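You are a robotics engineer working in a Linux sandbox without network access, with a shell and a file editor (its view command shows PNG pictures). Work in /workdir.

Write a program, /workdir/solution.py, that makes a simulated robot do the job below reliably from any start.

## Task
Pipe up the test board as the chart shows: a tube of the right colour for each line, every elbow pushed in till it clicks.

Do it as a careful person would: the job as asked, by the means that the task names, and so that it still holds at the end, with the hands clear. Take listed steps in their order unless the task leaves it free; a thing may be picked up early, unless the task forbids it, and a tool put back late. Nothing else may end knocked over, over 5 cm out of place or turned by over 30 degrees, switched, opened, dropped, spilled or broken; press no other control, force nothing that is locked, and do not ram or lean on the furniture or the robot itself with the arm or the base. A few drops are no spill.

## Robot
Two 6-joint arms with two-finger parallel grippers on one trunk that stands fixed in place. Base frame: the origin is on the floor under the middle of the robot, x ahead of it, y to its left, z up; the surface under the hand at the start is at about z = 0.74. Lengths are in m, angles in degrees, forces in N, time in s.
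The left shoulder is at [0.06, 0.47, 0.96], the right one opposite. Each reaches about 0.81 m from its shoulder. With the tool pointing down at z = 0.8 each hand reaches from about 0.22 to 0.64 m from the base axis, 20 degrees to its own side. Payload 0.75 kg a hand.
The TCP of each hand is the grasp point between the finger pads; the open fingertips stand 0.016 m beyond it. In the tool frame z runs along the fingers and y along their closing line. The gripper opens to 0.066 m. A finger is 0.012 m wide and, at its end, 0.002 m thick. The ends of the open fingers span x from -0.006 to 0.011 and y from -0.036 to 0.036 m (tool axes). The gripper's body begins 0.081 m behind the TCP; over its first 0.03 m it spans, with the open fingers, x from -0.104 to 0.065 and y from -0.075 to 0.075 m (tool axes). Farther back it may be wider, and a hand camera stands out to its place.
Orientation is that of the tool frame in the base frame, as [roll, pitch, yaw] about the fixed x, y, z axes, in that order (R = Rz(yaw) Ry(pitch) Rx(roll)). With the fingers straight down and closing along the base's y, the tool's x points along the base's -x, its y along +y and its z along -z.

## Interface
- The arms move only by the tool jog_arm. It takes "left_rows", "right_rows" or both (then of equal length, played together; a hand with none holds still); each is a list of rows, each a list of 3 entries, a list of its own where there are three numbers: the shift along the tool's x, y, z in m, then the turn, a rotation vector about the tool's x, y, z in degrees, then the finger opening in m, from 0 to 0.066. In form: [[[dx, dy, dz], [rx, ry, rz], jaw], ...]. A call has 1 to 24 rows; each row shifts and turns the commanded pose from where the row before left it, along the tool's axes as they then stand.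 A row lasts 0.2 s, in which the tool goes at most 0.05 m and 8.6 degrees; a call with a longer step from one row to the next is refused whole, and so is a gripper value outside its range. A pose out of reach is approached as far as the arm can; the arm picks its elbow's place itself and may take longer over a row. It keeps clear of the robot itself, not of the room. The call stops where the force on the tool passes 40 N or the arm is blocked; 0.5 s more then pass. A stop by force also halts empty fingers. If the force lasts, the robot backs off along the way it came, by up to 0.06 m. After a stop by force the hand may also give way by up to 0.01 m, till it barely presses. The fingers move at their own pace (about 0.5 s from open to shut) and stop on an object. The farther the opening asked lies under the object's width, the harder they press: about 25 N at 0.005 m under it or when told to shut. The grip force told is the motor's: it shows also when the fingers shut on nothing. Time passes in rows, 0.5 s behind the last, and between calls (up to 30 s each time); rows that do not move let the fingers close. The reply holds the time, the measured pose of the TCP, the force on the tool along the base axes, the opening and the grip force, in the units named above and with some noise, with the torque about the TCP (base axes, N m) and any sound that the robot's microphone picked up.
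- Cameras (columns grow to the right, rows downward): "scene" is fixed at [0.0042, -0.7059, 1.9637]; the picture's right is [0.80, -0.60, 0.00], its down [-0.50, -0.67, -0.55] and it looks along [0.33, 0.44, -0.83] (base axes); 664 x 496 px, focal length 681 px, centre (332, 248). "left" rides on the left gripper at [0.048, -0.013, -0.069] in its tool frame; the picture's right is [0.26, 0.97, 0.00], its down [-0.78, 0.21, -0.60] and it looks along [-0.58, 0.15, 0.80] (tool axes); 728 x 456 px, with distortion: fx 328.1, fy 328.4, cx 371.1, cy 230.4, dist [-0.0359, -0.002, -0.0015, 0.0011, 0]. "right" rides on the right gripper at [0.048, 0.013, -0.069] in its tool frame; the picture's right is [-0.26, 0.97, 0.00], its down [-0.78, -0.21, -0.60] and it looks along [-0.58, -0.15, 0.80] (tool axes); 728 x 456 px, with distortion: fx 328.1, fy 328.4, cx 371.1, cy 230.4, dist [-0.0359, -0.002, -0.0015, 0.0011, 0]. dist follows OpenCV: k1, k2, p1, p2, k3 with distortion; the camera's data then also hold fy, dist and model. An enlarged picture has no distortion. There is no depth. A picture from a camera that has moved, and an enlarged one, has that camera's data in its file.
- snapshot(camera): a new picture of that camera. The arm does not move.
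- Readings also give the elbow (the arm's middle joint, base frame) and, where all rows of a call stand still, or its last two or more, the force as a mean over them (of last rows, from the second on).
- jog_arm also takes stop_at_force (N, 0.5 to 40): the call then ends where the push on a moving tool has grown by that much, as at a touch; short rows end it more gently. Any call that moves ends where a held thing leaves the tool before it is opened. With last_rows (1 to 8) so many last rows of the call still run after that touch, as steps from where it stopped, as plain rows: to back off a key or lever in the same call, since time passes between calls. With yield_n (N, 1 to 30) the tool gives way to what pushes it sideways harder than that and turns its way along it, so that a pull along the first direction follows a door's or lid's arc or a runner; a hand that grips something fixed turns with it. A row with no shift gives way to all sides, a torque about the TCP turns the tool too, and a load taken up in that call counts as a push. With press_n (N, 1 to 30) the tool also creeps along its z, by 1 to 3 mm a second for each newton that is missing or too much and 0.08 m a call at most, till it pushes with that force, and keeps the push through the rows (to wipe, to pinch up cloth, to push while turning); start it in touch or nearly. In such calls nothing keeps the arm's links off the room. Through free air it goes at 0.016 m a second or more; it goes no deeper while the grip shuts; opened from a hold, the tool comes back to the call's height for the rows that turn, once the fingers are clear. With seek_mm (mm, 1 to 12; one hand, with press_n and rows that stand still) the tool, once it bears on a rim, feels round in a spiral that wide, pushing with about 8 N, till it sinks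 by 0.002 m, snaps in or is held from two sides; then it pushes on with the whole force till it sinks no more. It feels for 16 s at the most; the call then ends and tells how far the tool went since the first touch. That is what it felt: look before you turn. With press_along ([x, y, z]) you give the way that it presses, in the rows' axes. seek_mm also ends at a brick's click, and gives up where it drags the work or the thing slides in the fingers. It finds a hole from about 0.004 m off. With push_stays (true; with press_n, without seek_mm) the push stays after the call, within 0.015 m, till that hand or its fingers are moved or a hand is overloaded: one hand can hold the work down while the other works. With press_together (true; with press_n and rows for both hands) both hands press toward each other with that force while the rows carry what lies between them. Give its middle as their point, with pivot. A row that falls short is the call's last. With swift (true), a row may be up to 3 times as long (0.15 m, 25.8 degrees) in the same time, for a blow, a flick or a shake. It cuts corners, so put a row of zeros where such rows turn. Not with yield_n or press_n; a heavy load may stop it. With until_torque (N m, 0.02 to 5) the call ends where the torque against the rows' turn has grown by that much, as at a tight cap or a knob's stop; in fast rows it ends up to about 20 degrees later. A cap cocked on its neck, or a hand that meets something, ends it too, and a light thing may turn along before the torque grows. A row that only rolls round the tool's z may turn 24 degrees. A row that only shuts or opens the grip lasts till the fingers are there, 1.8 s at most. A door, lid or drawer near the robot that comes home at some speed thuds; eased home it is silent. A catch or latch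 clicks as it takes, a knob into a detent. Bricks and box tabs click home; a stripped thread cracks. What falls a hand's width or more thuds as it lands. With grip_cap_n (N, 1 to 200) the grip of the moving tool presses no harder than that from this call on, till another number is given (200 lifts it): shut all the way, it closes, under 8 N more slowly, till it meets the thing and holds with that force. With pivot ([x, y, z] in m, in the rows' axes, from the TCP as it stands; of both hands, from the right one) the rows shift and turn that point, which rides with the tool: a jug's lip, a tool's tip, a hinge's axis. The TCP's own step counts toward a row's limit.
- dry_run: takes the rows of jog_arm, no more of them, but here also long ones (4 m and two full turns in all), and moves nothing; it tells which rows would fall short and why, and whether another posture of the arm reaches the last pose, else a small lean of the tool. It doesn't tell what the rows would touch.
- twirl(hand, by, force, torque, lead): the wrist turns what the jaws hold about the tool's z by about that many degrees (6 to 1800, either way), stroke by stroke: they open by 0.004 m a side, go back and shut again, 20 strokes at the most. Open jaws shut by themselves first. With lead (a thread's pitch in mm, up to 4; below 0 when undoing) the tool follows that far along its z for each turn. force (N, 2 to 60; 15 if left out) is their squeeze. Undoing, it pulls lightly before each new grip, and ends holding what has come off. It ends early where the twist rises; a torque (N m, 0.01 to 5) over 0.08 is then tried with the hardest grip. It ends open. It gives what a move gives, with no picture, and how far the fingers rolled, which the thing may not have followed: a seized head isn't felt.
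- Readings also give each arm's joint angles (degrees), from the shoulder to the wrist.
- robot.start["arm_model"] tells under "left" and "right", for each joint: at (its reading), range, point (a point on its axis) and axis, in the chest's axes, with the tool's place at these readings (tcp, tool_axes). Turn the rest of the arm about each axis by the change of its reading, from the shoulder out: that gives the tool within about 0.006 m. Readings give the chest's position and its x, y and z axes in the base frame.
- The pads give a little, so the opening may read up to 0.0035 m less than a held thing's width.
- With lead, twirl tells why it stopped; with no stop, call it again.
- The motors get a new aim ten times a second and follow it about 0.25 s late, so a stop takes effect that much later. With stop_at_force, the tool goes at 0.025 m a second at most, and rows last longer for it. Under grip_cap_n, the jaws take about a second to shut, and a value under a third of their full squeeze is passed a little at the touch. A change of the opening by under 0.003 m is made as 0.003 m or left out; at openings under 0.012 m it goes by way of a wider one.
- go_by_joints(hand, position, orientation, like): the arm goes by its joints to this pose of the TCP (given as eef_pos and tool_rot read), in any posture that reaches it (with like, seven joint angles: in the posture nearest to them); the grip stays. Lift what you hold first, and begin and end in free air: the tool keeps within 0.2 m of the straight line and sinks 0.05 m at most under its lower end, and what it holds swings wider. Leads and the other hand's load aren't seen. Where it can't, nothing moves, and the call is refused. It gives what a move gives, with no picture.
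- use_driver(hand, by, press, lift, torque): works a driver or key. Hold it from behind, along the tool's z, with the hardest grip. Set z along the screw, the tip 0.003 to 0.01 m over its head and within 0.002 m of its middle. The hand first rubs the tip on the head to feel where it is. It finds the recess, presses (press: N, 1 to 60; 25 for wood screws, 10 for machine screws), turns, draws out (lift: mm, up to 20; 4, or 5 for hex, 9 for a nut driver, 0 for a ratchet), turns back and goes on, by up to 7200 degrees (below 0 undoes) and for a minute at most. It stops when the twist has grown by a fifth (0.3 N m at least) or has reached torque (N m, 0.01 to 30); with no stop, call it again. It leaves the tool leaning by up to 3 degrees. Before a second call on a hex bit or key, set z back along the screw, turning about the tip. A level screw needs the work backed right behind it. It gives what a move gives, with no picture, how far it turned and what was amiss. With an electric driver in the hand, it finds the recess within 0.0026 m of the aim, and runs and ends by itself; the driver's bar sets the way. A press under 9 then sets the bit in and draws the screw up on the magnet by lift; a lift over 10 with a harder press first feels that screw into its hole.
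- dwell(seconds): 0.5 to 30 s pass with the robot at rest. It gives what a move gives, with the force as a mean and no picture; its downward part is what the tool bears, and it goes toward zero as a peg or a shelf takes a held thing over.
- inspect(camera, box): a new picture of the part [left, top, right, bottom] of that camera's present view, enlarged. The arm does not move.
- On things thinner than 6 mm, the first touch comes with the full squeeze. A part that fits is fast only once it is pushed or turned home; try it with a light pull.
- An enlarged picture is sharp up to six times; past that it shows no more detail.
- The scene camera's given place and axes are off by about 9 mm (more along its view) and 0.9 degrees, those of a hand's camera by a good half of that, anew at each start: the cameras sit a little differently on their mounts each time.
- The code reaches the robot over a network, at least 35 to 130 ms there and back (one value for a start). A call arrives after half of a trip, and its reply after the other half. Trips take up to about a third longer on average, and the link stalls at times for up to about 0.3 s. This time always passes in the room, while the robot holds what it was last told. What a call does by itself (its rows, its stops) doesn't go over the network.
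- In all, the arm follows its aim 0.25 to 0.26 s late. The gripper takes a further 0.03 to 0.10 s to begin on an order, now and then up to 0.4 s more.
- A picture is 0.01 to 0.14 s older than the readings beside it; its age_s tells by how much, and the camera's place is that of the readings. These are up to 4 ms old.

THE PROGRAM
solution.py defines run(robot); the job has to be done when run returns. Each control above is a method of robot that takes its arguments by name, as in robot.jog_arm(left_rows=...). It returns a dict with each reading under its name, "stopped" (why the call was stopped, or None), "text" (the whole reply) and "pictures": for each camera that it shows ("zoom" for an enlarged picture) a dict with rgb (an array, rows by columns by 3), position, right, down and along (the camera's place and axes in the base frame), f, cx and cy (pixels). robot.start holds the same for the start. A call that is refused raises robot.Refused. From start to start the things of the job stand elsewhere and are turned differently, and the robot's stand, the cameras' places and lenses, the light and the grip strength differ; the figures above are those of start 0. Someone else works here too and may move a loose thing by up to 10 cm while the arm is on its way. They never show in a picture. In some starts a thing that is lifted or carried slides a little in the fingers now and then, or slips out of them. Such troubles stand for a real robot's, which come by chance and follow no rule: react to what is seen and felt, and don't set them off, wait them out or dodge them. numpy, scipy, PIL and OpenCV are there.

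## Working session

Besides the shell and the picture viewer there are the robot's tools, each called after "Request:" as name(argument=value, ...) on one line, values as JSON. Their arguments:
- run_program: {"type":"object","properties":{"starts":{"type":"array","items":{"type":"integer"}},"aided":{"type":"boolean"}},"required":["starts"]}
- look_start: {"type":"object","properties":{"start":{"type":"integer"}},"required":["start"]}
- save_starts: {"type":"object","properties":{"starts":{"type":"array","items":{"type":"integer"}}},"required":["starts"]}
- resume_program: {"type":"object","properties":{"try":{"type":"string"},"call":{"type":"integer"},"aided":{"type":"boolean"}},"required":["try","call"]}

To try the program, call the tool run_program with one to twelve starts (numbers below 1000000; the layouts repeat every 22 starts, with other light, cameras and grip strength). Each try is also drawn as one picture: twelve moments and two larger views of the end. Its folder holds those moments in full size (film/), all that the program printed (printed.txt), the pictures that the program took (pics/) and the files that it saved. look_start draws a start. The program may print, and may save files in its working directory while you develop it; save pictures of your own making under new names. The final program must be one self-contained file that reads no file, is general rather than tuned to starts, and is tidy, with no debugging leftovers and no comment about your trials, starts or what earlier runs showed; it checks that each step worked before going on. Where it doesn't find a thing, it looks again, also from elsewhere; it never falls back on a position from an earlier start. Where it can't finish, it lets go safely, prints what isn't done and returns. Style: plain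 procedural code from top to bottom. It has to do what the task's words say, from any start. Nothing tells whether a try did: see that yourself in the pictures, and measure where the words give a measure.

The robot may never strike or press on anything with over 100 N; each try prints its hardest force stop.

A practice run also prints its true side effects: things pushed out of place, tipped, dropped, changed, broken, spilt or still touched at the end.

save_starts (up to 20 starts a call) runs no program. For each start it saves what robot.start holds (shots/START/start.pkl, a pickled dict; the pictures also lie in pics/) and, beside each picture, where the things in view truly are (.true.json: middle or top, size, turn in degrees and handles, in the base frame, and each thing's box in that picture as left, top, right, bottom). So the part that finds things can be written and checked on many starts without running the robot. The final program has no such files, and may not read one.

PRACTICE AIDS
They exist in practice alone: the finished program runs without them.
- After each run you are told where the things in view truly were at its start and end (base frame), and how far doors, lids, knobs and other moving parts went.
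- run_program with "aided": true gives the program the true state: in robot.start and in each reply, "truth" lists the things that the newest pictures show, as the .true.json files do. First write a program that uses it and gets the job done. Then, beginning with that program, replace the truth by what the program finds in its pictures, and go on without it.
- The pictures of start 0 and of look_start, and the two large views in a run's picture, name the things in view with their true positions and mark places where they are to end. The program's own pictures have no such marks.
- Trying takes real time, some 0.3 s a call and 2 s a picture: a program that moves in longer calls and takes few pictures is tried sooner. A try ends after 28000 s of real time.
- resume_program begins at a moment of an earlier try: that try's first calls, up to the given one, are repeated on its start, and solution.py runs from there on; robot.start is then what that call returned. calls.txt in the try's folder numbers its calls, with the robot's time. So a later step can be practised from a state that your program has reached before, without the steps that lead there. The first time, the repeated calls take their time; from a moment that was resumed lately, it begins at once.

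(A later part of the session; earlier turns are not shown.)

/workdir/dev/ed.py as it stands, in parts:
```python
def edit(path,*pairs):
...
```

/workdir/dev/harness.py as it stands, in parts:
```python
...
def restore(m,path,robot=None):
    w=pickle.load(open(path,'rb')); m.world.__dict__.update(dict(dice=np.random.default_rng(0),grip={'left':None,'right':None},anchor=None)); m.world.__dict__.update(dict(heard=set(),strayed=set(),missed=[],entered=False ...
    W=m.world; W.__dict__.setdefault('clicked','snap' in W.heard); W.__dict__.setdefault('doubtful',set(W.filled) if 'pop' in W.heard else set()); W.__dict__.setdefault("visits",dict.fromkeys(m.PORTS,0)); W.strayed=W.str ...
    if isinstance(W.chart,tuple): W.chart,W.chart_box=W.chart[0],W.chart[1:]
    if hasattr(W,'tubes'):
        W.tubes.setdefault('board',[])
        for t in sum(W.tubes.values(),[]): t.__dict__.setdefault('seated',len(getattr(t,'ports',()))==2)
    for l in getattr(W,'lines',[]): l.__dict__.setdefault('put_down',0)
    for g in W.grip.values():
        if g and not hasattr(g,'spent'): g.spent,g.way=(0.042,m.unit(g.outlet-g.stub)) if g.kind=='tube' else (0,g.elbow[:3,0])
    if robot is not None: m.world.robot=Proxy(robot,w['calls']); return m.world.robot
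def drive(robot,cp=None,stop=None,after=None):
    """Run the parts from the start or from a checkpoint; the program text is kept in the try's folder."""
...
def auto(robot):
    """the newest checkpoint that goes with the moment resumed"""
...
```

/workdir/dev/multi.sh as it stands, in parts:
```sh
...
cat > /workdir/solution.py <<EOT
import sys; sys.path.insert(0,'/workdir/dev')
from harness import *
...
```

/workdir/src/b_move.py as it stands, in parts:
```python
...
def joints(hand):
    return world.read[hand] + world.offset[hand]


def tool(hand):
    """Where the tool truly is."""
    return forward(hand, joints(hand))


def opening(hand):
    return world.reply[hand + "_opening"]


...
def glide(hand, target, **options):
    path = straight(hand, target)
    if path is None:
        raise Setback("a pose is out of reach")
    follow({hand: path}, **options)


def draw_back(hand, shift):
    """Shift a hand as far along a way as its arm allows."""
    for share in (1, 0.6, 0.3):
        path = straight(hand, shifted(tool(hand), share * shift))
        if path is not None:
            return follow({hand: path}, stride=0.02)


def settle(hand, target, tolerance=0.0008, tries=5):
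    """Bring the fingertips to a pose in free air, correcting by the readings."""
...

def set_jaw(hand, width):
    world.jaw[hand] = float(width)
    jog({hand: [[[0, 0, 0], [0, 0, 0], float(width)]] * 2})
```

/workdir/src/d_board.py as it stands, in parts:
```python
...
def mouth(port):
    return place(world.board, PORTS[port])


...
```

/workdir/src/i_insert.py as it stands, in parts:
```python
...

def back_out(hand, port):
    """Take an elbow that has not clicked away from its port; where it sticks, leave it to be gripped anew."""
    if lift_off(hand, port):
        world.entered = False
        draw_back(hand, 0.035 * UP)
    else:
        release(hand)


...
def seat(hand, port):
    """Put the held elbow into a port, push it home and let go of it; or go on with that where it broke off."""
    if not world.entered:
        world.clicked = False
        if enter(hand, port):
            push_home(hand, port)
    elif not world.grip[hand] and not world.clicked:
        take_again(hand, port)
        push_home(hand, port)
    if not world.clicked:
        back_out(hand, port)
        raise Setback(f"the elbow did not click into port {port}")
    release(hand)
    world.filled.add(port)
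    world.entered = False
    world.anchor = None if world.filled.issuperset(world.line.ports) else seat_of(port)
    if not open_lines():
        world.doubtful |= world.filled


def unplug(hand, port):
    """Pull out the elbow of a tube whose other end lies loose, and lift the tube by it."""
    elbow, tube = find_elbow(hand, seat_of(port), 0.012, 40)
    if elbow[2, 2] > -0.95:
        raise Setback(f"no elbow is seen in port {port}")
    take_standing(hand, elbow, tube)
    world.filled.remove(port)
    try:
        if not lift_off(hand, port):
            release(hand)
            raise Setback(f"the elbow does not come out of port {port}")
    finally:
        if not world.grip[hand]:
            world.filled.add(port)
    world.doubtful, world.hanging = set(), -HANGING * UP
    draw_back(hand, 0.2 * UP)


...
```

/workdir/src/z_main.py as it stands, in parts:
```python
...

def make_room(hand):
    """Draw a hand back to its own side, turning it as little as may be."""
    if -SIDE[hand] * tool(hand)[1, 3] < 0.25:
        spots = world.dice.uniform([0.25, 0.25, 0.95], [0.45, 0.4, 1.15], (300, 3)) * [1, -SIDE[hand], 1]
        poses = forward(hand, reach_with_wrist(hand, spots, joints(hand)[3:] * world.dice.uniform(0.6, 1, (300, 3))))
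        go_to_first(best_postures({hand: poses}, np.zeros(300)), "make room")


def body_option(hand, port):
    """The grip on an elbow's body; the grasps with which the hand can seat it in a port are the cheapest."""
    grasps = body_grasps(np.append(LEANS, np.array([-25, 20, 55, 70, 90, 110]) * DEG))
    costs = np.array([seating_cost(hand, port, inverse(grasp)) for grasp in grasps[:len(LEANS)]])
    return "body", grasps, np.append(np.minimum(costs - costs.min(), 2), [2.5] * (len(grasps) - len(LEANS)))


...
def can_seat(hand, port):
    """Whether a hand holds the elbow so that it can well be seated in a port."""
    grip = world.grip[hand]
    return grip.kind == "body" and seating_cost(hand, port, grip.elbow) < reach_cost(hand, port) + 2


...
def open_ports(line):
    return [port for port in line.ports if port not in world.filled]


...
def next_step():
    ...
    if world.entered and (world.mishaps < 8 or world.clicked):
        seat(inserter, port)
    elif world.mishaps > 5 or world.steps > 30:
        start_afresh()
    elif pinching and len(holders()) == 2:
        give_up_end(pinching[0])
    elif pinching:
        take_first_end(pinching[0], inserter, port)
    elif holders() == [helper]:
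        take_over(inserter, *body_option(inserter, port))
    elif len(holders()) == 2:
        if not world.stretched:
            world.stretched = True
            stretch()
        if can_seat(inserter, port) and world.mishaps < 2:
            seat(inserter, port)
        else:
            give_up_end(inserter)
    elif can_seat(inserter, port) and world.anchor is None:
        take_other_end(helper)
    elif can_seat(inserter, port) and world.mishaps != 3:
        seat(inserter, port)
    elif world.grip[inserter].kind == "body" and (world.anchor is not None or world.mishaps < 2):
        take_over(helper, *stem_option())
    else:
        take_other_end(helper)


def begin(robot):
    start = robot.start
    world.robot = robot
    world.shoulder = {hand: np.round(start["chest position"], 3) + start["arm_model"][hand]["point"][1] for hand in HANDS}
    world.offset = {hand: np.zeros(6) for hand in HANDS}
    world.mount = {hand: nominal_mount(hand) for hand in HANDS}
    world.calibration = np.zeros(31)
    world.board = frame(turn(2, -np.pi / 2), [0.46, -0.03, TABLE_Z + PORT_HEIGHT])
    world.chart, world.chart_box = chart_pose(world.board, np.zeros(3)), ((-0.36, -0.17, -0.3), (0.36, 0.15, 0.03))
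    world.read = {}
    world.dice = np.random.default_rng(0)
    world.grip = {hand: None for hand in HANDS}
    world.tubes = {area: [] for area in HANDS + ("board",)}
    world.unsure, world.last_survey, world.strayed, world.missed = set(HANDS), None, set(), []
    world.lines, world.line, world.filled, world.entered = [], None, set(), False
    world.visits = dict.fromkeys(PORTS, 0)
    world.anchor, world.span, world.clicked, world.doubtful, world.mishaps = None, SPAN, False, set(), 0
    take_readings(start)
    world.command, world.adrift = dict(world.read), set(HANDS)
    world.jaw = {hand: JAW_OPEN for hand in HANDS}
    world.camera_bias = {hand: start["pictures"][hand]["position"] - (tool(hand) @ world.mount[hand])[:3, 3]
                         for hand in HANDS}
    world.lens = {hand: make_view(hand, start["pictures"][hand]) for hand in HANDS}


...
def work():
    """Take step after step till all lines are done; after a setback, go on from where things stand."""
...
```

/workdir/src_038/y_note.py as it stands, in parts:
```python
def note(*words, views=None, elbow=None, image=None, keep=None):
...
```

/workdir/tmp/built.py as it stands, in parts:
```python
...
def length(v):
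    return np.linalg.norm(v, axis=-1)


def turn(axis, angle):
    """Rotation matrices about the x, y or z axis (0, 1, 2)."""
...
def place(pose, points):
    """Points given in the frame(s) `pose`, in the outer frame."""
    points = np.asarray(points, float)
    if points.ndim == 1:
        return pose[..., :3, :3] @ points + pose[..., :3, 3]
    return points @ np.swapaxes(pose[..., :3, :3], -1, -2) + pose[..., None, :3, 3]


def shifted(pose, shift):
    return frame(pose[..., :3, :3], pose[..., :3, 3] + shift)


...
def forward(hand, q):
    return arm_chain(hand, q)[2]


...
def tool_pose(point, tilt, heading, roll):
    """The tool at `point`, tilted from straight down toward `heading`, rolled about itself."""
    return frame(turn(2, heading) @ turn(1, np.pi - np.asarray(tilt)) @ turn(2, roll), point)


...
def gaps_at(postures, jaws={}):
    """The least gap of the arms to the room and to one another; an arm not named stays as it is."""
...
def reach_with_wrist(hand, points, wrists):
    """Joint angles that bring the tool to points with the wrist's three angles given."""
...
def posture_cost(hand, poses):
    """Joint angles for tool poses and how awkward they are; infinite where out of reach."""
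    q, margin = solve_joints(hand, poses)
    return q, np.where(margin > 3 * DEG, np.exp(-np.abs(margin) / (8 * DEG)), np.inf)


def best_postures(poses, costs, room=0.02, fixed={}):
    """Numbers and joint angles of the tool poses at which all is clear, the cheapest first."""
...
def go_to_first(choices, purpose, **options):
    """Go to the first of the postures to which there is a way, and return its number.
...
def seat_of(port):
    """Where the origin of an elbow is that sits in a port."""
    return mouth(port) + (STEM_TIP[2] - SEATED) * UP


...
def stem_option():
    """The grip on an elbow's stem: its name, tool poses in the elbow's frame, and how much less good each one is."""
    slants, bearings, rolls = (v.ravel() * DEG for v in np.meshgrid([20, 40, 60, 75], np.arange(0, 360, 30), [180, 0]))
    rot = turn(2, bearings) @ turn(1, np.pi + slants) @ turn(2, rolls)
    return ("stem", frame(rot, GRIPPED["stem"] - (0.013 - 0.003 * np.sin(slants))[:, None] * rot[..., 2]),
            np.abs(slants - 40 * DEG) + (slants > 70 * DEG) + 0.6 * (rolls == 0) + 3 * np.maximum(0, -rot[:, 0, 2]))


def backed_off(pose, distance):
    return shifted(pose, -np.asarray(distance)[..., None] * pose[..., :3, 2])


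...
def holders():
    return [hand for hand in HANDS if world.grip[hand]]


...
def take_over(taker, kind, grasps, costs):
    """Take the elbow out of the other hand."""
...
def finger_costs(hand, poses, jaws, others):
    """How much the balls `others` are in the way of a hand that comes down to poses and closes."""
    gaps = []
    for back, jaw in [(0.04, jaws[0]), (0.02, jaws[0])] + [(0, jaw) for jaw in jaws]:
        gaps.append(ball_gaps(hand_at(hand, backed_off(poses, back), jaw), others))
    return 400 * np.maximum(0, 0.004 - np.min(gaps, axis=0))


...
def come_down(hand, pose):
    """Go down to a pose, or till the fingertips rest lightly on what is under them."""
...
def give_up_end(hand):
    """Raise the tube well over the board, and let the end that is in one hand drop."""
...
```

View /workdir/tmp/a.png

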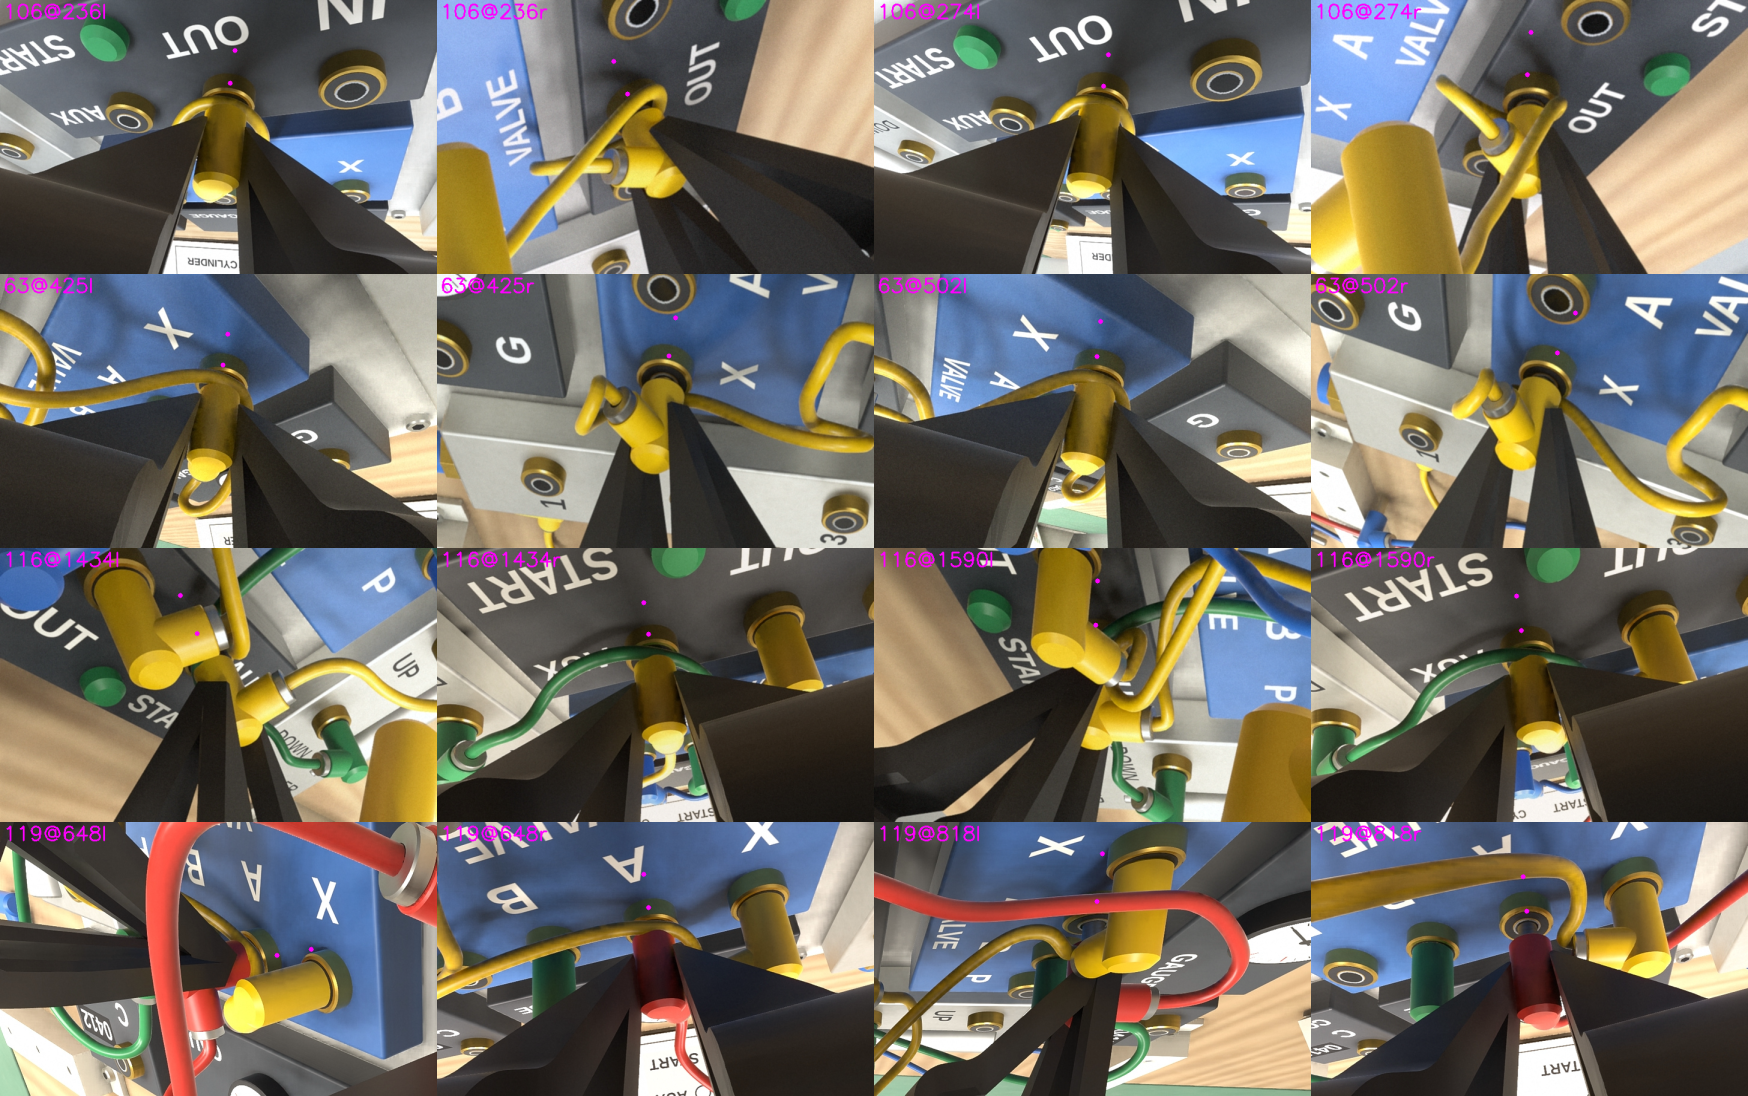

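```bash
cd /workdir; cp -r src src_045; cat > tmp/e.py <<'E'
import sys; sys.path.insert(0,'/workdir/dev')
from ed import edit
edit('b_move.py',('def set_jaw(hand, width):','def set_jaw(hand, width, **options):'),('float(width)]] * 2})','float(width)]] * 2}, **options)'))
edit('i_insert.py',('def unplug(','''def pinches_over(hand, port, tried):
    """Tool poses that pinch what runs over a port, and their costs; closing along the directions `tried` costs more."""
    draw, seats = world.dice.uniform, np.array([seat_of(other) for other in world.filled] + [np.zeros(3)])
    poses = backed_off(tool_pose(mouth(port) + 0.0035 * UP, draw(0, 40, 1500) * DEG, *draw(-np.pi, np.pi, (2, 1500))), TIP)
    q, costs = posture_cost(hand, poses)
    costs += 3 * (1 + poses[:, 2, 2]) + 20 * poses[:, 2, 1] ** 2 + 5 * sum((poses[:, :3, 1] @ way) ** 4 for way in tried)
    costs += finger_costs(hand, poses, (PICK_JAW, 0), (seats, np.full(len(seats), 0.008)))
    return poses, np.where(gaps_at({hand: q}) > -0.001, costs, np.inf)


def tow(hand):
    """Lift a pinched tube over the elbows and draw it sideways, if may be away from the open ports."""
    ways = turn(2, np.linspace(0, 2 * np.pi, 25))[:, :, 0]
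    ends = shifted(tool(hand), 0.03 * UP + 0.065 * ways)
    q, costs = posture_cost(hand, ends)
    ports = np.array([mouth(port) for port in PORTS if port not in world.filled])
    costs += (4 * (ways @ tool(hand)[:3, 0]) ** 2 + np.exp(-(length((place(ends, TIP * UP)[:, None] - ports)[..., :2]) / 0.03) ** 2).sum(axis=1)
              + world.dice.uniform(0, 1, 25) + 500 * np.maximum(0, 0.012 - gaps_at({hand: q})))
    glide(hand, shifted(tool(hand), 0.026 * UP + 0.02 * ways[costs.argmin()]), stride=0.008)
    glide(hand, ends[costs.argmin()], stride=0.008)
    note("towed", ways[costs.argmin()], costs.min(), (tool(hand)[:3, 3] - ends[costs.argmin(), :3, 3]) * 1000, opening(hand))


def clear_port(hand, port):
    """Take a tube that runs over a port in a light pinch and tow it aside, so that its elbows swivel after it."""
    world.blocked, tried = None, []
    make_room(OTHER[hand])
    set_jaw(hand, PICK_JAW)
    for _ in range(4):
        poses, costs = pinches_over(hand, port, tried)
        pose = poses[go_to_first(best_postures({hand: shifted(poses, 0.06 * UP)}, costs), "the tube over port " + port)]
        settle(hand, shifted(pose, 0.02 * UP), 0.0015, 2)
        come_down(hand, pose)
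        try:
            set_jaw(hand, 0, grip_cap_n=8)
            note("pinched", port, opening(hand), pose[:3, 1], (tool(hand)[:3, 3] - pose[:3, 3]) * 1000, world.reply[hand + "_grasp_force"])
            if 0.0015 < opening(hand) < 0.009:
                tow(hand)
            else:
                tried.append(pose[:3, 1])
        finally:
            set_jaw(hand, PICK_JAW, grip_cap_n=200)
        draw_back(hand, 0.05 * UP)
        if len(tried) == 2:
            break


def unplug('''),
('''        back_out(hand, port)
        raise''','''        world.blocked = port
        back_out(hand, port)
        raise'''),
('''    world.filled.add(port)
    world.entered = False
''','''    world.filled.add(port)
    world.entered, world.blocked = False, None
'''))
edit('z_main.py',(('def make_room(','def body_option('),'''def make_room(hand):
    """Draw a hand back to its own side as far as its tube allows, turning it as little as may be."""
    if -SIDE[hand] * tool(hand)[1, 3] < 0.25:
        draw, costs = world.dice.uniform, np.zeros(1000)
        spots = draw([0.25, 0.25, 0.95], [0.45, 0.4, 1.15], (1000, 3)) * [1, -SIDE[hand], 1]
        if world.grip[hand] and world.anchor is not None:
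            spots = world.anchor + draw([-0.15, 0.03, 0.04], [0.1, 0.2, 0.14], (1000, 3)) * [1, -SIDE[hand], 1]
            costs = 20 * SIDE[hand] * spots[:, 1]
        poses = forward(hand, reach_with_wrist(hand, spots, joints(hand)[3:] * draw(0.6, 1, (1000, 3))))
        go_to_first(best_postures({hand: poses}, costs), "make room")


'''),
('''    elif holders() == [helper]:
''','''    elif holders() == [helper] and world.blocked == port:
        clear_port(inserter, port)
    elif holders() == [helper]:
'''),
("elif can_seat(inserter, port) and world.mishaps != 3:","elif can_seat(inserter, port) and world.mishaps != 2:"),
("    world.visits = dict.fromkeys(PORTS, 0)\n","    world.visits, world.blocked = dict.fromkeys(PORTS, 0), None\n"))
edit('/workdir/dev/harness.py',("W.__dict__.setdefault('clicked',","W.__dict__.setdefault('blocked',None); W.__dict__.setdefault('clicked',"))
E
dev/py tmp/e.py; cat > solution.py <<'E'
import sys; sys.path.insert(0,'/workdir/dev')
from harness import *
def after(m):
    w=m.world; port=m.open_ports(w.line)[0]; w.blocked=port
    if len(m.holders())==2: m.give_up_end(w.line.inserter)
    else: m.take_over(m.OTHER[w.line.inserter],*m.stem_option())
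    w.visits[port]=0; m.work()
def run(robot):
    S={}
    drive(robot,auto(robot),stop=lambda w,P:len(w.filled)>S.setdefault('n',len(w.filled)) or P.steps>4,after=after)
E
```

```text
(no output)
```

Request:
resume_program(try="038_start47", call=930, aided=true)

```text
start 47: the program ran to its end; ended at 1694 s after 66 calls; force stops 1, the hardest at 40 N; side effects: none; picture: runs/046_start47/film.png
truly, at the start (base frame, m): blue air tube middle [0.366, 0.219, 0.754]; blue elbow middle [0.267, 0.232, 0.753], turned -97.0 degrees; blue elbow middle [0.495, 0.209, 0.746], turned 166.0 degrees; blue air tube middle [0.64, -0.257, 0.743]; blue elbow middle [0.588, -0.142, 0.746], turned -179.0 degrees; blue elbow middle [0.624, -0.33, 0.747], turned 141.0 degrees; blue air tube middle [0.632, 0.353, 0.747]; blue elbow middle [0.513, 0.352, 0.747], turned 127.0 degrees; blue elbow middle [0.675, 0.383, 0.748], turned 177.0 degrees; yellow air tube middle [0.391, 0.128, 0.744]; yellow elbow middle [0.284, 0.112, 0.746], turned -151.0 degrees; yellow elbow middle [0.491, 0.158, 0.746], turned -92.0 degrees; yellow air tube middle [0.402, -0.384, 0.755]; yellow elbow middle [0.353, -0.372, 0.746], turned 150.0 degrees; yellow elbow middle [0.525, -0.387, 0.746], turned -180.0 degrees; red air tube middle [0.462, 0.323, 0.751]
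truly, at the end (base frame, m): blue air tube middle [0.496, 0.011, 0.785]; blue elbow middle [0.458, -0.082, 0.778], turned -86.0 degrees; blue elbow middle [0.448, 0.078, 0.778], turned -73.0 degrees; blue air tube middle [0.64, -0.257, 0.743]; blue elbow middle [0.588, -0.142, 0.746], turned -179.0 degrees; blue elbow middle [0.624, -0.33, 0.747], turned 141.0 degrees; blue air tube middle [0.473, 0.014, 0.792]; blue elbow middle [0.38, 0.015, 0.778], turned -102.0 degrees; blue elbow middle [0.499, 0.07, 0.778], turned 175.0 degrees; yellow air tube middle [0.391, 0.128, 0.744]; yellow elbow middle [0.284, 0.112, 0.746], turned -151.0 degrees; yellow elbow middle [0.491, 0.158, 0.746], turned -92.0 degrees; yellow air tube middle [0.457, -0.045, 0.777]; yellow elbow middle [0.456, 0.01, 0.777], turned -146.0 degrees; yellow elbow middle [0.38, -0.023, 0.777], turned -119.0 degrees; red air tube middle [0.437, -0.055, 0.788]
from (np.float64(0.0), '/workdir/runs/044_start47/cp0930.pkl')
ended by SystemError('dev stop')
seen 6 P:b1 2:b1 IN:b1 1:b1 X:y0 OUT:y0
filled 10 mishaps 0 calls 993 real 156
```

```bash
cd /workdir; d=$(ls -d runs/046*); grep -E "pinched|towed|press|SETB|heard|== step|Error" $d/log.txt | cut -c1-140 | sed -E 's/\.([0-9][0-9][0-9][0-9])[0-9]+/.\1/g; s/ +/ /g' | head -30; ls $d/v*
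```

```text
[944 1620s] == step {'left': None, 'right': 'stem'} anchor 9
[951 1634s] pinched 1 0.0034 [0.8483 0.527 0.0519] [-1.4987 -1.8902 -0.7299] 7.4
[953 1639s] towed [0.866 0.5 0. ] 0.4792 [-41.67 -35.864 -13.4871] 0.0037
[958 1644s] SETBACK stopped in row 2 (left hand): the force on the tool passed its limit at 40 N (the readings are from after the stop); the
[958 1644s] == step {'left': None, 'right': 'stem'} anchor 9
[971 1660s] == step {'left': 'body', 'right': None} anchor 9
[987 1683s] press [-0.4708 -0.3081 0. ] [-0. -0. -3.] tip [-0.1597 0.2003 -1.423 ] [3.8, -3.2, 5.8]
[988 1684s] press [ 0. 0. -1.423] [ 0. -0. -4.5] tip [-0.1589 -0.0193 -3.1046] [-11.6, 6.1, 5.8]
[989 1686s] press [-0.1589 -0.0193 -3.1046] [-0. -0. -8.] tip [ 0.0664 0.2644 -6.8176] [-6.1, 3.7, 9.3]
[990 1688s] reply: {'heard': 'snap'}
[990 1688s] press [ 0.0664 0.2644 -6.8176] [ -0. -0. -12.] tip [ -0.2799 0.3511 -12.3892] [8.6, -5.1, 12.7]
[993 1694s] == step {'left': None, 'right': None} 10
 raise SystemError("dev stop")
SystemError: dev stop
runs/046_start47/v0935_refit.pkl
runs/046_start47/v0938_refit.pkl
runs/046_start47/v0940_refit.pkl
runs/046_start47/v0962_refit.pkl
runs/046_start47/v0965_refit.pkl
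runs/046_start47/v0967_refit.pkl
runs/046_start47/v0974_refit.pkl
runs/046_start47/v0977_refit.pkl
runs/046_start47/v0977_swung.pkl
```

```bash
cd /workdir; ls; wc -l src/*.py; cat src/i_insert.py
```

```text
dev
pics
runs
sheet.py
shots
solution.py
src
src_038
src_045
start0
tmp
   181 src/a_head.py
   186 src/b_move.py
   232 src/b_room.py
    97 src/c_camera.py
   156 src/d_board.py
   169 src/e_elbow.py
   164 src/f_table.py
    87 src/f_z_chart.py
   393 src/g_take.py
   224 src/h_pick.py
   365 src/i_insert.py
    34 src/y_note.py
   286 src/z_main.py
  2574 total


# ---------------------------------------------------------------- pushing an elbow home

STIFFNESS = np.array([240, 240, 240, 90, 90, 30])  # of the joints, in N m per radian
BEARINGS = np.arange(0, 360, 5) * DEG
LEANS = np.array([30, 35, 40]) * DEG


def seatings(hand, port, elbow):
    """Tool poses that seat an elbow, held as given, in a port, one for each bearing of its arm; and their costs."""
    seats = frame(turn(2, BEARINGS) @ turn(0, np.pi), seat_of(port))
    poses = seats @ inverse(elbow)
    q, costs = posture_cost(hand, poses)
    middles, radii = arm_balls(hand, q, 0.026)
    gaps = room_distance(middles) - radii
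    costs = 3 * (costs + posture_cost(hand, shifted(poses, 0.05 * UP))[1]) + 300 * np.maximum(0, 0.012 - gaps[:, FINGER_BALLS:].min(axis=1))
    for other in (other for line in world.lines if port in line.ports for other in line.ports if other != port):
        chord = seat_of(other) - place(seats, OUTLET)
        if other in world.filled:
            costs += 100 * np.maximum(0, length(chord + 0.05 * UP) - SPAN + 0.01)
        costs += 4 * np.maximum(0, -np.sum(unit(chord) * seats[:, :3, 0], axis=1) - 0.3)
    tube = place(seats, np.linspace([0.01, 0, 0], [0.07, 0, 0], 13))
    for other in PORTS:
        if other != port:
            near = np.exp(-(length((tube - mouth(other))[..., :2]) / 0.015) ** 2) * np.linspace(1, 0.3, 13)
            costs = costs + (1 if other in world.filled else 5) * near.max(axis=1)
    return poses, np.where(gaps.min(axis=1) > -0.002, costs, np.inf)


def seating_cost(hand, port, elbow):
    """How hard it is to seat an elbow, held as given, going by the better of the bearings."""
    return np.minimum(np.sort(seatings(hand, port, elbow)[1])[:8], 10).mean()


def stretch():
    """Draw the tube straight between the hands, to take out the bends that it has kept."""
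    draw = world.dice
    middles, rot = draw.uniform([0.33, -0.06, 0.92], [0.5, 0.06, 1.15], (20000, 3)), Rotation.random(20000, random_state=draw).as_matrix()
    poses, costs = {}, 0
    for hand, way in zip(HANDS, (0, np.pi)):
        awry = draw.normal(0, 0.3, (20000, 3)) * [0, 1, 1]
        end = frame(rot @ turn(2, way), middles) @ frame(turn(0, draw.uniform(-np.pi, np.pi, 20000)), (0.0015 - TAUT / 2, 0, 0))
        poses[hand] = end @ frame(Rotation.from_rotvec(awry).as_matrix()) @ inverse(frame(origin=OUTLET)) @ inverse(world.grip[hand].elbow)
        costs = costs + 2 * length(awry) ** 2
    world.span = TAUT
    try:
        go_to_first(best_postures(poses, costs), "straighten the tube", stride=0.025)
    finally:
        world.span = SPAN


def over_port(hand, port):
    """Bring the elbow over a port, with the other hand's camera on it; returns the bearing of its arm."""
    poses, costs = seatings(hand, port, world.grip[hand].elbow)

    def choices():
        for n in np.argsort(costs + restlessness(len(costs)))[:30]:
            if np.isfinite(costs[n]):
                q = solve_joints(hand, shifted(poses[n], (SEATED + 0.04) * UP))[0]
                points = np.vstack([place(forward(hand, q) @ world.grip[hand].elbow, CORE[2:6]), mouth(port) + 0.006 * AROUND * FLAT])
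                views = view_postures(OTHER[hand], points[:8], 0.21, [camera_at(hand, q)[:3, 3]], 35, {hand: q})
                for _, goals in itertools.islice(views, 1):
                    yield n, goals
    return BEARINGS[go_to_first(choices(), "port " + port, stride=0.03)]


def aligned_on(view, port):
    """A view, shifted so that the port's ring is exactly where the board's plan has it."""
    if view is not None:
        rings = find_rings(view, frame(origin=mouth(port)), 0.016, 0.016, 0.0004)
        note("ring", view.hand, rings[length(rings) < 0.004] * 1000)
        for ring in rings[length(rings) < 0.004][:1]:
            view.pose = shifted(view.pose, -ring)
    return view


def stem_tip(hand, port):
    """Where the tip of the held elbow's stem is, from a port's mouth."""
    return place(held_elbow(hand), STEM_TIP) - mouth(port)


def upright(hand, port, offset):
    """The tool pose that holds the elbow upright with the stem's tip at `offset` from a port's mouth."""
    elbow = frame(turn(2, world.bearing) @ turn(0, np.pi), mouth(port) + offset + STEM_TIP[2] * UP)
    return elbow @ inverse(world.grip[hand].elbow)


def bear(hand, pose, force):
    """Bring the tool to a pose and have the held elbow's stem, or else the fingertips, bear there with a force."""
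    point = place(world.grip[hand].elbow, STEM_TIP) if world.grip[hand] else TIP * UP
    q, further = (solve_joints(hand, shifted(pose, way * unit(force)))[0] for way in (0, 0.002))
    flex = slopes(hand, q, point) @ force / STIFFNESS
    lead = stiction(hand, q) * np.clip((further - joints(hand)) / (0.15 * DEG), -1, 1) * np.any(force)
    send({hand: (q - world.offset[hand] + sag(hand, q) + lead + flex)[None]}, stride=0.004, rest=1)
    check_grips()


def press(hand, port, offset, force):
    """Hold the elbow upright with the stem's tip at `offset` from a port's mouth, and push with a force."""
    bear(hand, upright(hand, port, offset), force)
    note("press", offset * 1000, force, "tip", stem_tip(hand, port) * 1000, world.reply[hand + "_ft_force"])


def see_at_port(hand, port):
    """Measure where the held elbow is from a port, with both cameras."""
    middle = (mouth(port) + held_elbow(hand)[:3, 3]) / 2
    see_held(hand, [aligned_on(close_up(side, middle, 0.04), port) for side in HANDS])


def hover(hand, port, height):
    """Bring the stem's tip just over a port."""
    for _ in range(4):
        glide(hand, upright(hand, port, height * UP), stride=0.006)
        if length(stem_tip(hand, port) - height * UP) < 0.0015:
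            break


def slide_along(hand, port, spots):
    """Take the stem's tip through spots by a port's mouth, as far as they are within reach."""
    q, margin = solve_joints(hand, np.array([upright(hand, port, spot) for spot in spots]))
    follow({hand: q[margin > -2 * DEG]}, stride=0.006)


def stroke_aside(hand, port):
    """Stroke outward from a port with the stem, to bend away any tube that runs over it; farther with each visit."""
    hover(hand, port, 0.003)
    spots, taken = [], np.array([mouth(other) for other in world.filled] + [np.zeros(3)])
    for way in turn(2, world.dice.uniform(0, np.pi) + np.arange(0, 360, 45) * DEG)[:, :, 0]:
        stroke = np.outer(np.arange(0.005, min(0.022 + 0.01 * world.visits[port], 0.062), 0.005), way) + 0.002 * UP
        q, margin = solve_joints(hand, np.array([upright(hand, port, spot) for spot in stroke]))
        free = ((margin > 0) & (room_distance(mouth(port) + stroke) > 0.004) & (load_slack({hand: q}) > -0.02)
                & (length((mouth(port) + stroke)[:, None] - taken).min(axis=1) > 0.018) & (gaps_at({hand: q}) > 0.001))
        stroke = stroke[np.cumprod(free) > 0]
        note("stroke", way, len(stroke))
        spots += [*stroke, *stroke[-2::-1], 0.002 * UP]
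    slide_along(hand, port, spots)
    check_grips()


def brush_aside(hand, port):
    """Circle round a port with the stem, to push away any tube that lies on it."""
    hover(hand, port, 0.004)
    spots = 0.011 * turn(2, world.dice.uniform(0, 2 * np.pi) + np.arange(0, 400, 30) * DEG)[:, :, 0] + 0.003 * UP
    slide_along(hand, port, np.vstack([spots, spots[-1] + 0.004 * UP, 0.006 * UP]))
    note("brushed", stem_tip(hand, port) * 1000)


def feel_for_bore(hand, port, stray):
    """Set the stem down on a port and slide it to and fro till it sinks in."""
    hover(hand, port, 0.002)
    note("above", np.zeros(3), stem_tip(hand, port) * 1000)
    press(hand, port, stem_tip(hand, port) * FLAT, -3 * UP)
    rim = -0.0022
    for sweep in range(5):
        tip = stem_tip(hand, port)
        if tip[2] < rim:
            if length(tip[:2]) > 0.0045:
                break
            for force in (8, 12):
                press(hand, port, stem_tip(hand, port), -force * UP)
            tip = stem_tip(hand, port)
            if tip[2] < -0.0052:
                return True
            rim = tip[2]
        if sweep == 4 or tip[2] > 0.002 and sweep > 1:
            break
        through = world.dice.normal(0, stray * (sweep > 0), 3) * FLAT
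        way = unit(through - tip * FLAT) * (length(tip[:2]) > 0.0015 or sweep > 0)
        press(hand, port, through + 0.001 * way + min(tip[2], 0) * UP, 1.5 * way - 4.5 * UP)
    return False


def enter(hand, port):
    """Put the held elbow's stem into the mouth of a port; True if it went in."""
    world.bearing = over_port(hand, port)
    see_held(hand, views_of_held(hand))
    world.entered = True
    world.visits[port] += 1
    if world.visits[port] > 1:
        stroke_aside(hand, port)
    for attempt in range(3):
        glide(hand, upright(hand, port, 0.014 * UP), stride=0.01)
        see_at_port(hand, port)
        brush_aside(hand, port)
        if feel_for_bore(hand, port, 0.001 + 0.0004 * attempt):
            return True
        if not lift_off(hand, port):
            break
    return False


def is_in_bore(hand, port):
    tip = stem_tip(hand, port)
    return -SEATED - 0.0015 < tip[2] < -0.002 and length(tip[:2]) < 0.005 and angle_between(held_elbow(hand)[:3, 2], -UP) < 11 * DEG


def push_home(hand, port):
    """Push straight down with a growing force till the elbow clicks; where it sticks, look and right it."""
    for attempt, forces in enumerate(((14, 17), (13, 17), (20, 24))[:2 + (world.visits[port] > 3)]):
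        if attempt or length(stem_tip(hand, port)[:2]) > 0.0015:
            see_at_port(hand, port)
            note("righted", attempt, stem_tip(hand, port) * 1000, held_elbow(hand)[:2, 2] / DEG)
        over = stem_tip(hand, port) * FLAT
        for force in forces:
            if world.clicked or not is_in_bore(hand, port):
                return
            press(hand, port, over + stem_tip(hand, port)[2] * UP, -force * UP)
        if world.clicked:
            return
        bear(hand, tool(hand), 0 * UP)


def lift_off(hand, port):
    """Draw the held elbow straight up till its stem is clear of a port; False if it sticks."""
    for force in (5, 8, 11, 14, 17, 19, 19, 20, 21, 22, 24):
        if stem_tip(hand, port)[2] < 0.002:
            bear(hand, tool(hand), force * UP)
            note("pull", force, stem_tip(hand, port) * 1000)
    return stem_tip(hand, port)[2] > 0


def release(hand):
    """Let go of an elbow that is in a port, and lift the hand off it."""
    if world.grip[hand]:
        bear(hand, tool(hand), 0 * UP)
    world.grip[hand] = None
    set_jaw(hand, 0.026)
    draw_back(hand, 0.05 * UP)


def back_out(hand, port):
    """Take an elbow that has not clicked away from its port; where it sticks, leave it to be gripped anew."""
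    if lift_off(hand, port):
        world.entered = False
        draw_back(hand, 0.035 * UP)
    else:
        release(hand)


def take_again(hand, port):
    """Take an elbow again that may have been left standing in its port."""
    try:
        elbow, tube = find_elbow(hand, seat_of(port), 0.015, 40)
    except Setback:
        world.entered = False
        raise
    if elbow[2, 2] > -0.95 or length(place(elbow, STEM_TIP) - mouth(port)) > 0.016:
        world.entered = False
        raise Setback(f"the elbow has come out of port {port}")
    world.bearing = np.arctan2(elbow[1, 0], elbow[0, 0])
    take_standing(hand, elbow, tube)


def seat(hand, port):
    """Put the held elbow into a port, push it home and let go of it; or go on with that where it broke off."""
    if not world.entered:
        world.clicked = False
        if enter(hand, port):
            push_home(hand, port)
    elif not world.grip[hand] and not world.clicked:
        take_again(hand, port)
        push_home(hand, port)
    if not world.clicked:
        world.blocked = port
        back_out(hand, port)
        raise Setback(f"the elbow did not click into port {port}")
    release(hand)
    world.filled.add(port)
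    world.entered, world.blocked = False, None
    world.anchor = None if world.filled.issuperset(world.line.ports) else seat_of(port)
    if not open_lines():
        world.doubtful |= world.filled


def pinches_over(hand, port, tried):
    """Tool poses that pinch what runs over a port, and their costs; closing along the directions `tried` costs more."""
    draw, seats = world.dice.uniform, np.array([seat_of(other) for other in world.filled] + [np.zeros(3)])
    poses = backed_off(tool_pose(mouth(port) + 0.0035 * UP, draw(0, 40, 1500) * DEG, *draw(-np.pi, np.pi, (2, 1500))), TIP)
    q, costs = posture_cost(hand, poses)
    costs += 3 * (1 + poses[:, 2, 2]) + 20 * poses[:, 2, 1] ** 2 + 5 * sum((poses[:, :3, 1] @ way) ** 4 for way in tried)
    costs += finger_costs(hand, poses, (PICK_JAW, 0), (seats, np.full(len(seats), 0.008)))
    return poses, np.where(gaps_at({hand: q}) > -0.001, costs, np.inf)


def tow(hand):
    """Lift a pinched tube over the elbows and draw it sideways, if may be away from the open ports."""
    ways = turn(2, np.linspace(0, 2 * np.pi, 25))[:, :, 0]
    ends = shifted(tool(hand), 0.03 * UP + 0.065 * ways)
    q, costs = posture_cost(hand, ends)
    ports = np.array([mouth(port) for port in PORTS if port not in world.filled])
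    costs += (4 * (ways @ tool(hand)[:3, 0]) ** 2 + np.exp(-(length((place(ends, TIP * UP)[:, None] - ports)[..., :2]) / 0.03) ** 2).sum(axis=1)
              + world.dice.uniform(0, 1, 25) + 500 * np.maximum(0, 0.012 - gaps_at({hand: q})))
    glide(hand, shifted(tool(hand), 0.026 * UP + 0.02 * ways[costs.argmin()]), stride=0.008)
    glide(hand, ends[costs.argmin()], stride=0.008)
    note("towed", ways[costs.argmin()], costs.min(), (tool(hand)[:3, 3] - ends[costs.argmin(), :3, 3]) * 1000, opening(hand))


def clear_port(hand, port):
    """Take a tube that runs over a port in a light pinch and tow it aside, so that its elbows swivel after it."""
    world.blocked, tried = None, []
    make_room(OTHER[hand])
    set_jaw(hand, PICK_JAW)
    for _ in range(4):
        poses, costs = pinches_over(hand, port, tried)
        pose = poses[go_to_first(best_postures({hand: shifted(poses, 0.06 * UP)}, costs), "the tube over port " + port)]
        settle(hand, shifted(pose, 0.02 * UP), 0.0015, 2)
        come_down(hand, pose)
        try:
            set_jaw(hand, 0, grip_cap_n=8)
            note("pinched", port, opening(hand), pose[:3, 1], (tool(hand)[:3, 3] - pose[:3, 3]) * 1000, world.reply[hand + "_grasp_force"])
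            if 0.0015 < opening(hand) < 0.009:
                tow(hand)
            else:
                tried.append(pose[:3, 1])
        finally:
            set_jaw(hand, PICK_JAW, grip_cap_n=200)
        draw_back(hand, 0.05 * UP)
        if len(tried) == 2:
            break


def unplug(hand, port):
    """Pull out the elbow of a tube whose other end lies loose, and lift the tube by it."""
    elbow, tube = find_elbow(hand, seat_of(port), 0.012, 40)
    if elbow[2, 2] > -0.95:
        raise Setback(f"no elbow is seen in port {port}")
    take_standing(hand, elbow, tube)
    world.filled.remove(port)
    try:
        if not lift_off(hand, port):
            release(hand)
            raise Setback(f"the elbow does not come out of port {port}")
    finally:
        if not world.grip[hand]:
            world.filled.add(port)
    world.doubtful, world.hanging = set(), -HANGING * UP
    draw_back(hand, 0.2 * UP)


def pressings(hand, port):
    """Tool poses whose shut fingertips rest on the elbow in a port, and their costs."""
    tilts, headings, rolls = (v.ravel() * DEG for v in np.meshgrid(range(0, 50, 5), range(0, 360, 15), (-90, 90)))
    poses = backed_off(tool_pose(seat_of(port) + 0.007 * UP, tilts, headings, rolls), TIP)
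    return poses, 2 * tilts + posture_cost(hand, poses)[1] + posture_cost(hand, shifted(poses, 0.07 * UP))[1]


def press_again(port):
    """Press an elbow home once more, as a pull on its tube may have raised it; False if the fingertips meet none."""
    hand = min(HANDS, key=lambda side: pressings(side, port)[1].min() + 2 * length(tool(side)[:3, 3] - mouth(port)))
    poses, costs = pressings(hand, port)
    make_room(OTHER[hand])
    set_jaw(hand, 0)
    for stray in (0, 0.002, 0.002):
        choices = best_postures({hand: shifted(poses, 0.07 * UP)}, costs + restlessness(len(costs)))
        pose = shifted(poses[go_to_first(choices, "the elbow in port " + port)], world.dice.normal(0, stray, 3) * FLAT)
        settle(hand, shifted(pose, 0.018 * UP), 0.0015, 3)
        glide(hand, shifted(pose, 0.002 * UP), stride=0.008)
        bear(hand, pose, -18 * UP)
        sunk = pose[2, 3] - tool(hand)[2, 3]
        note("pressed", port, hand, (tool(hand)[:3, 3] - pose[:3, 3]) * 1000, np.arccos(-pose[2, 2]) / DEG)
        glide(hand, shifted(pose, 0.07 * UP), stride=0.02)
        if sunk < 0.008:
            return True
    return False
```

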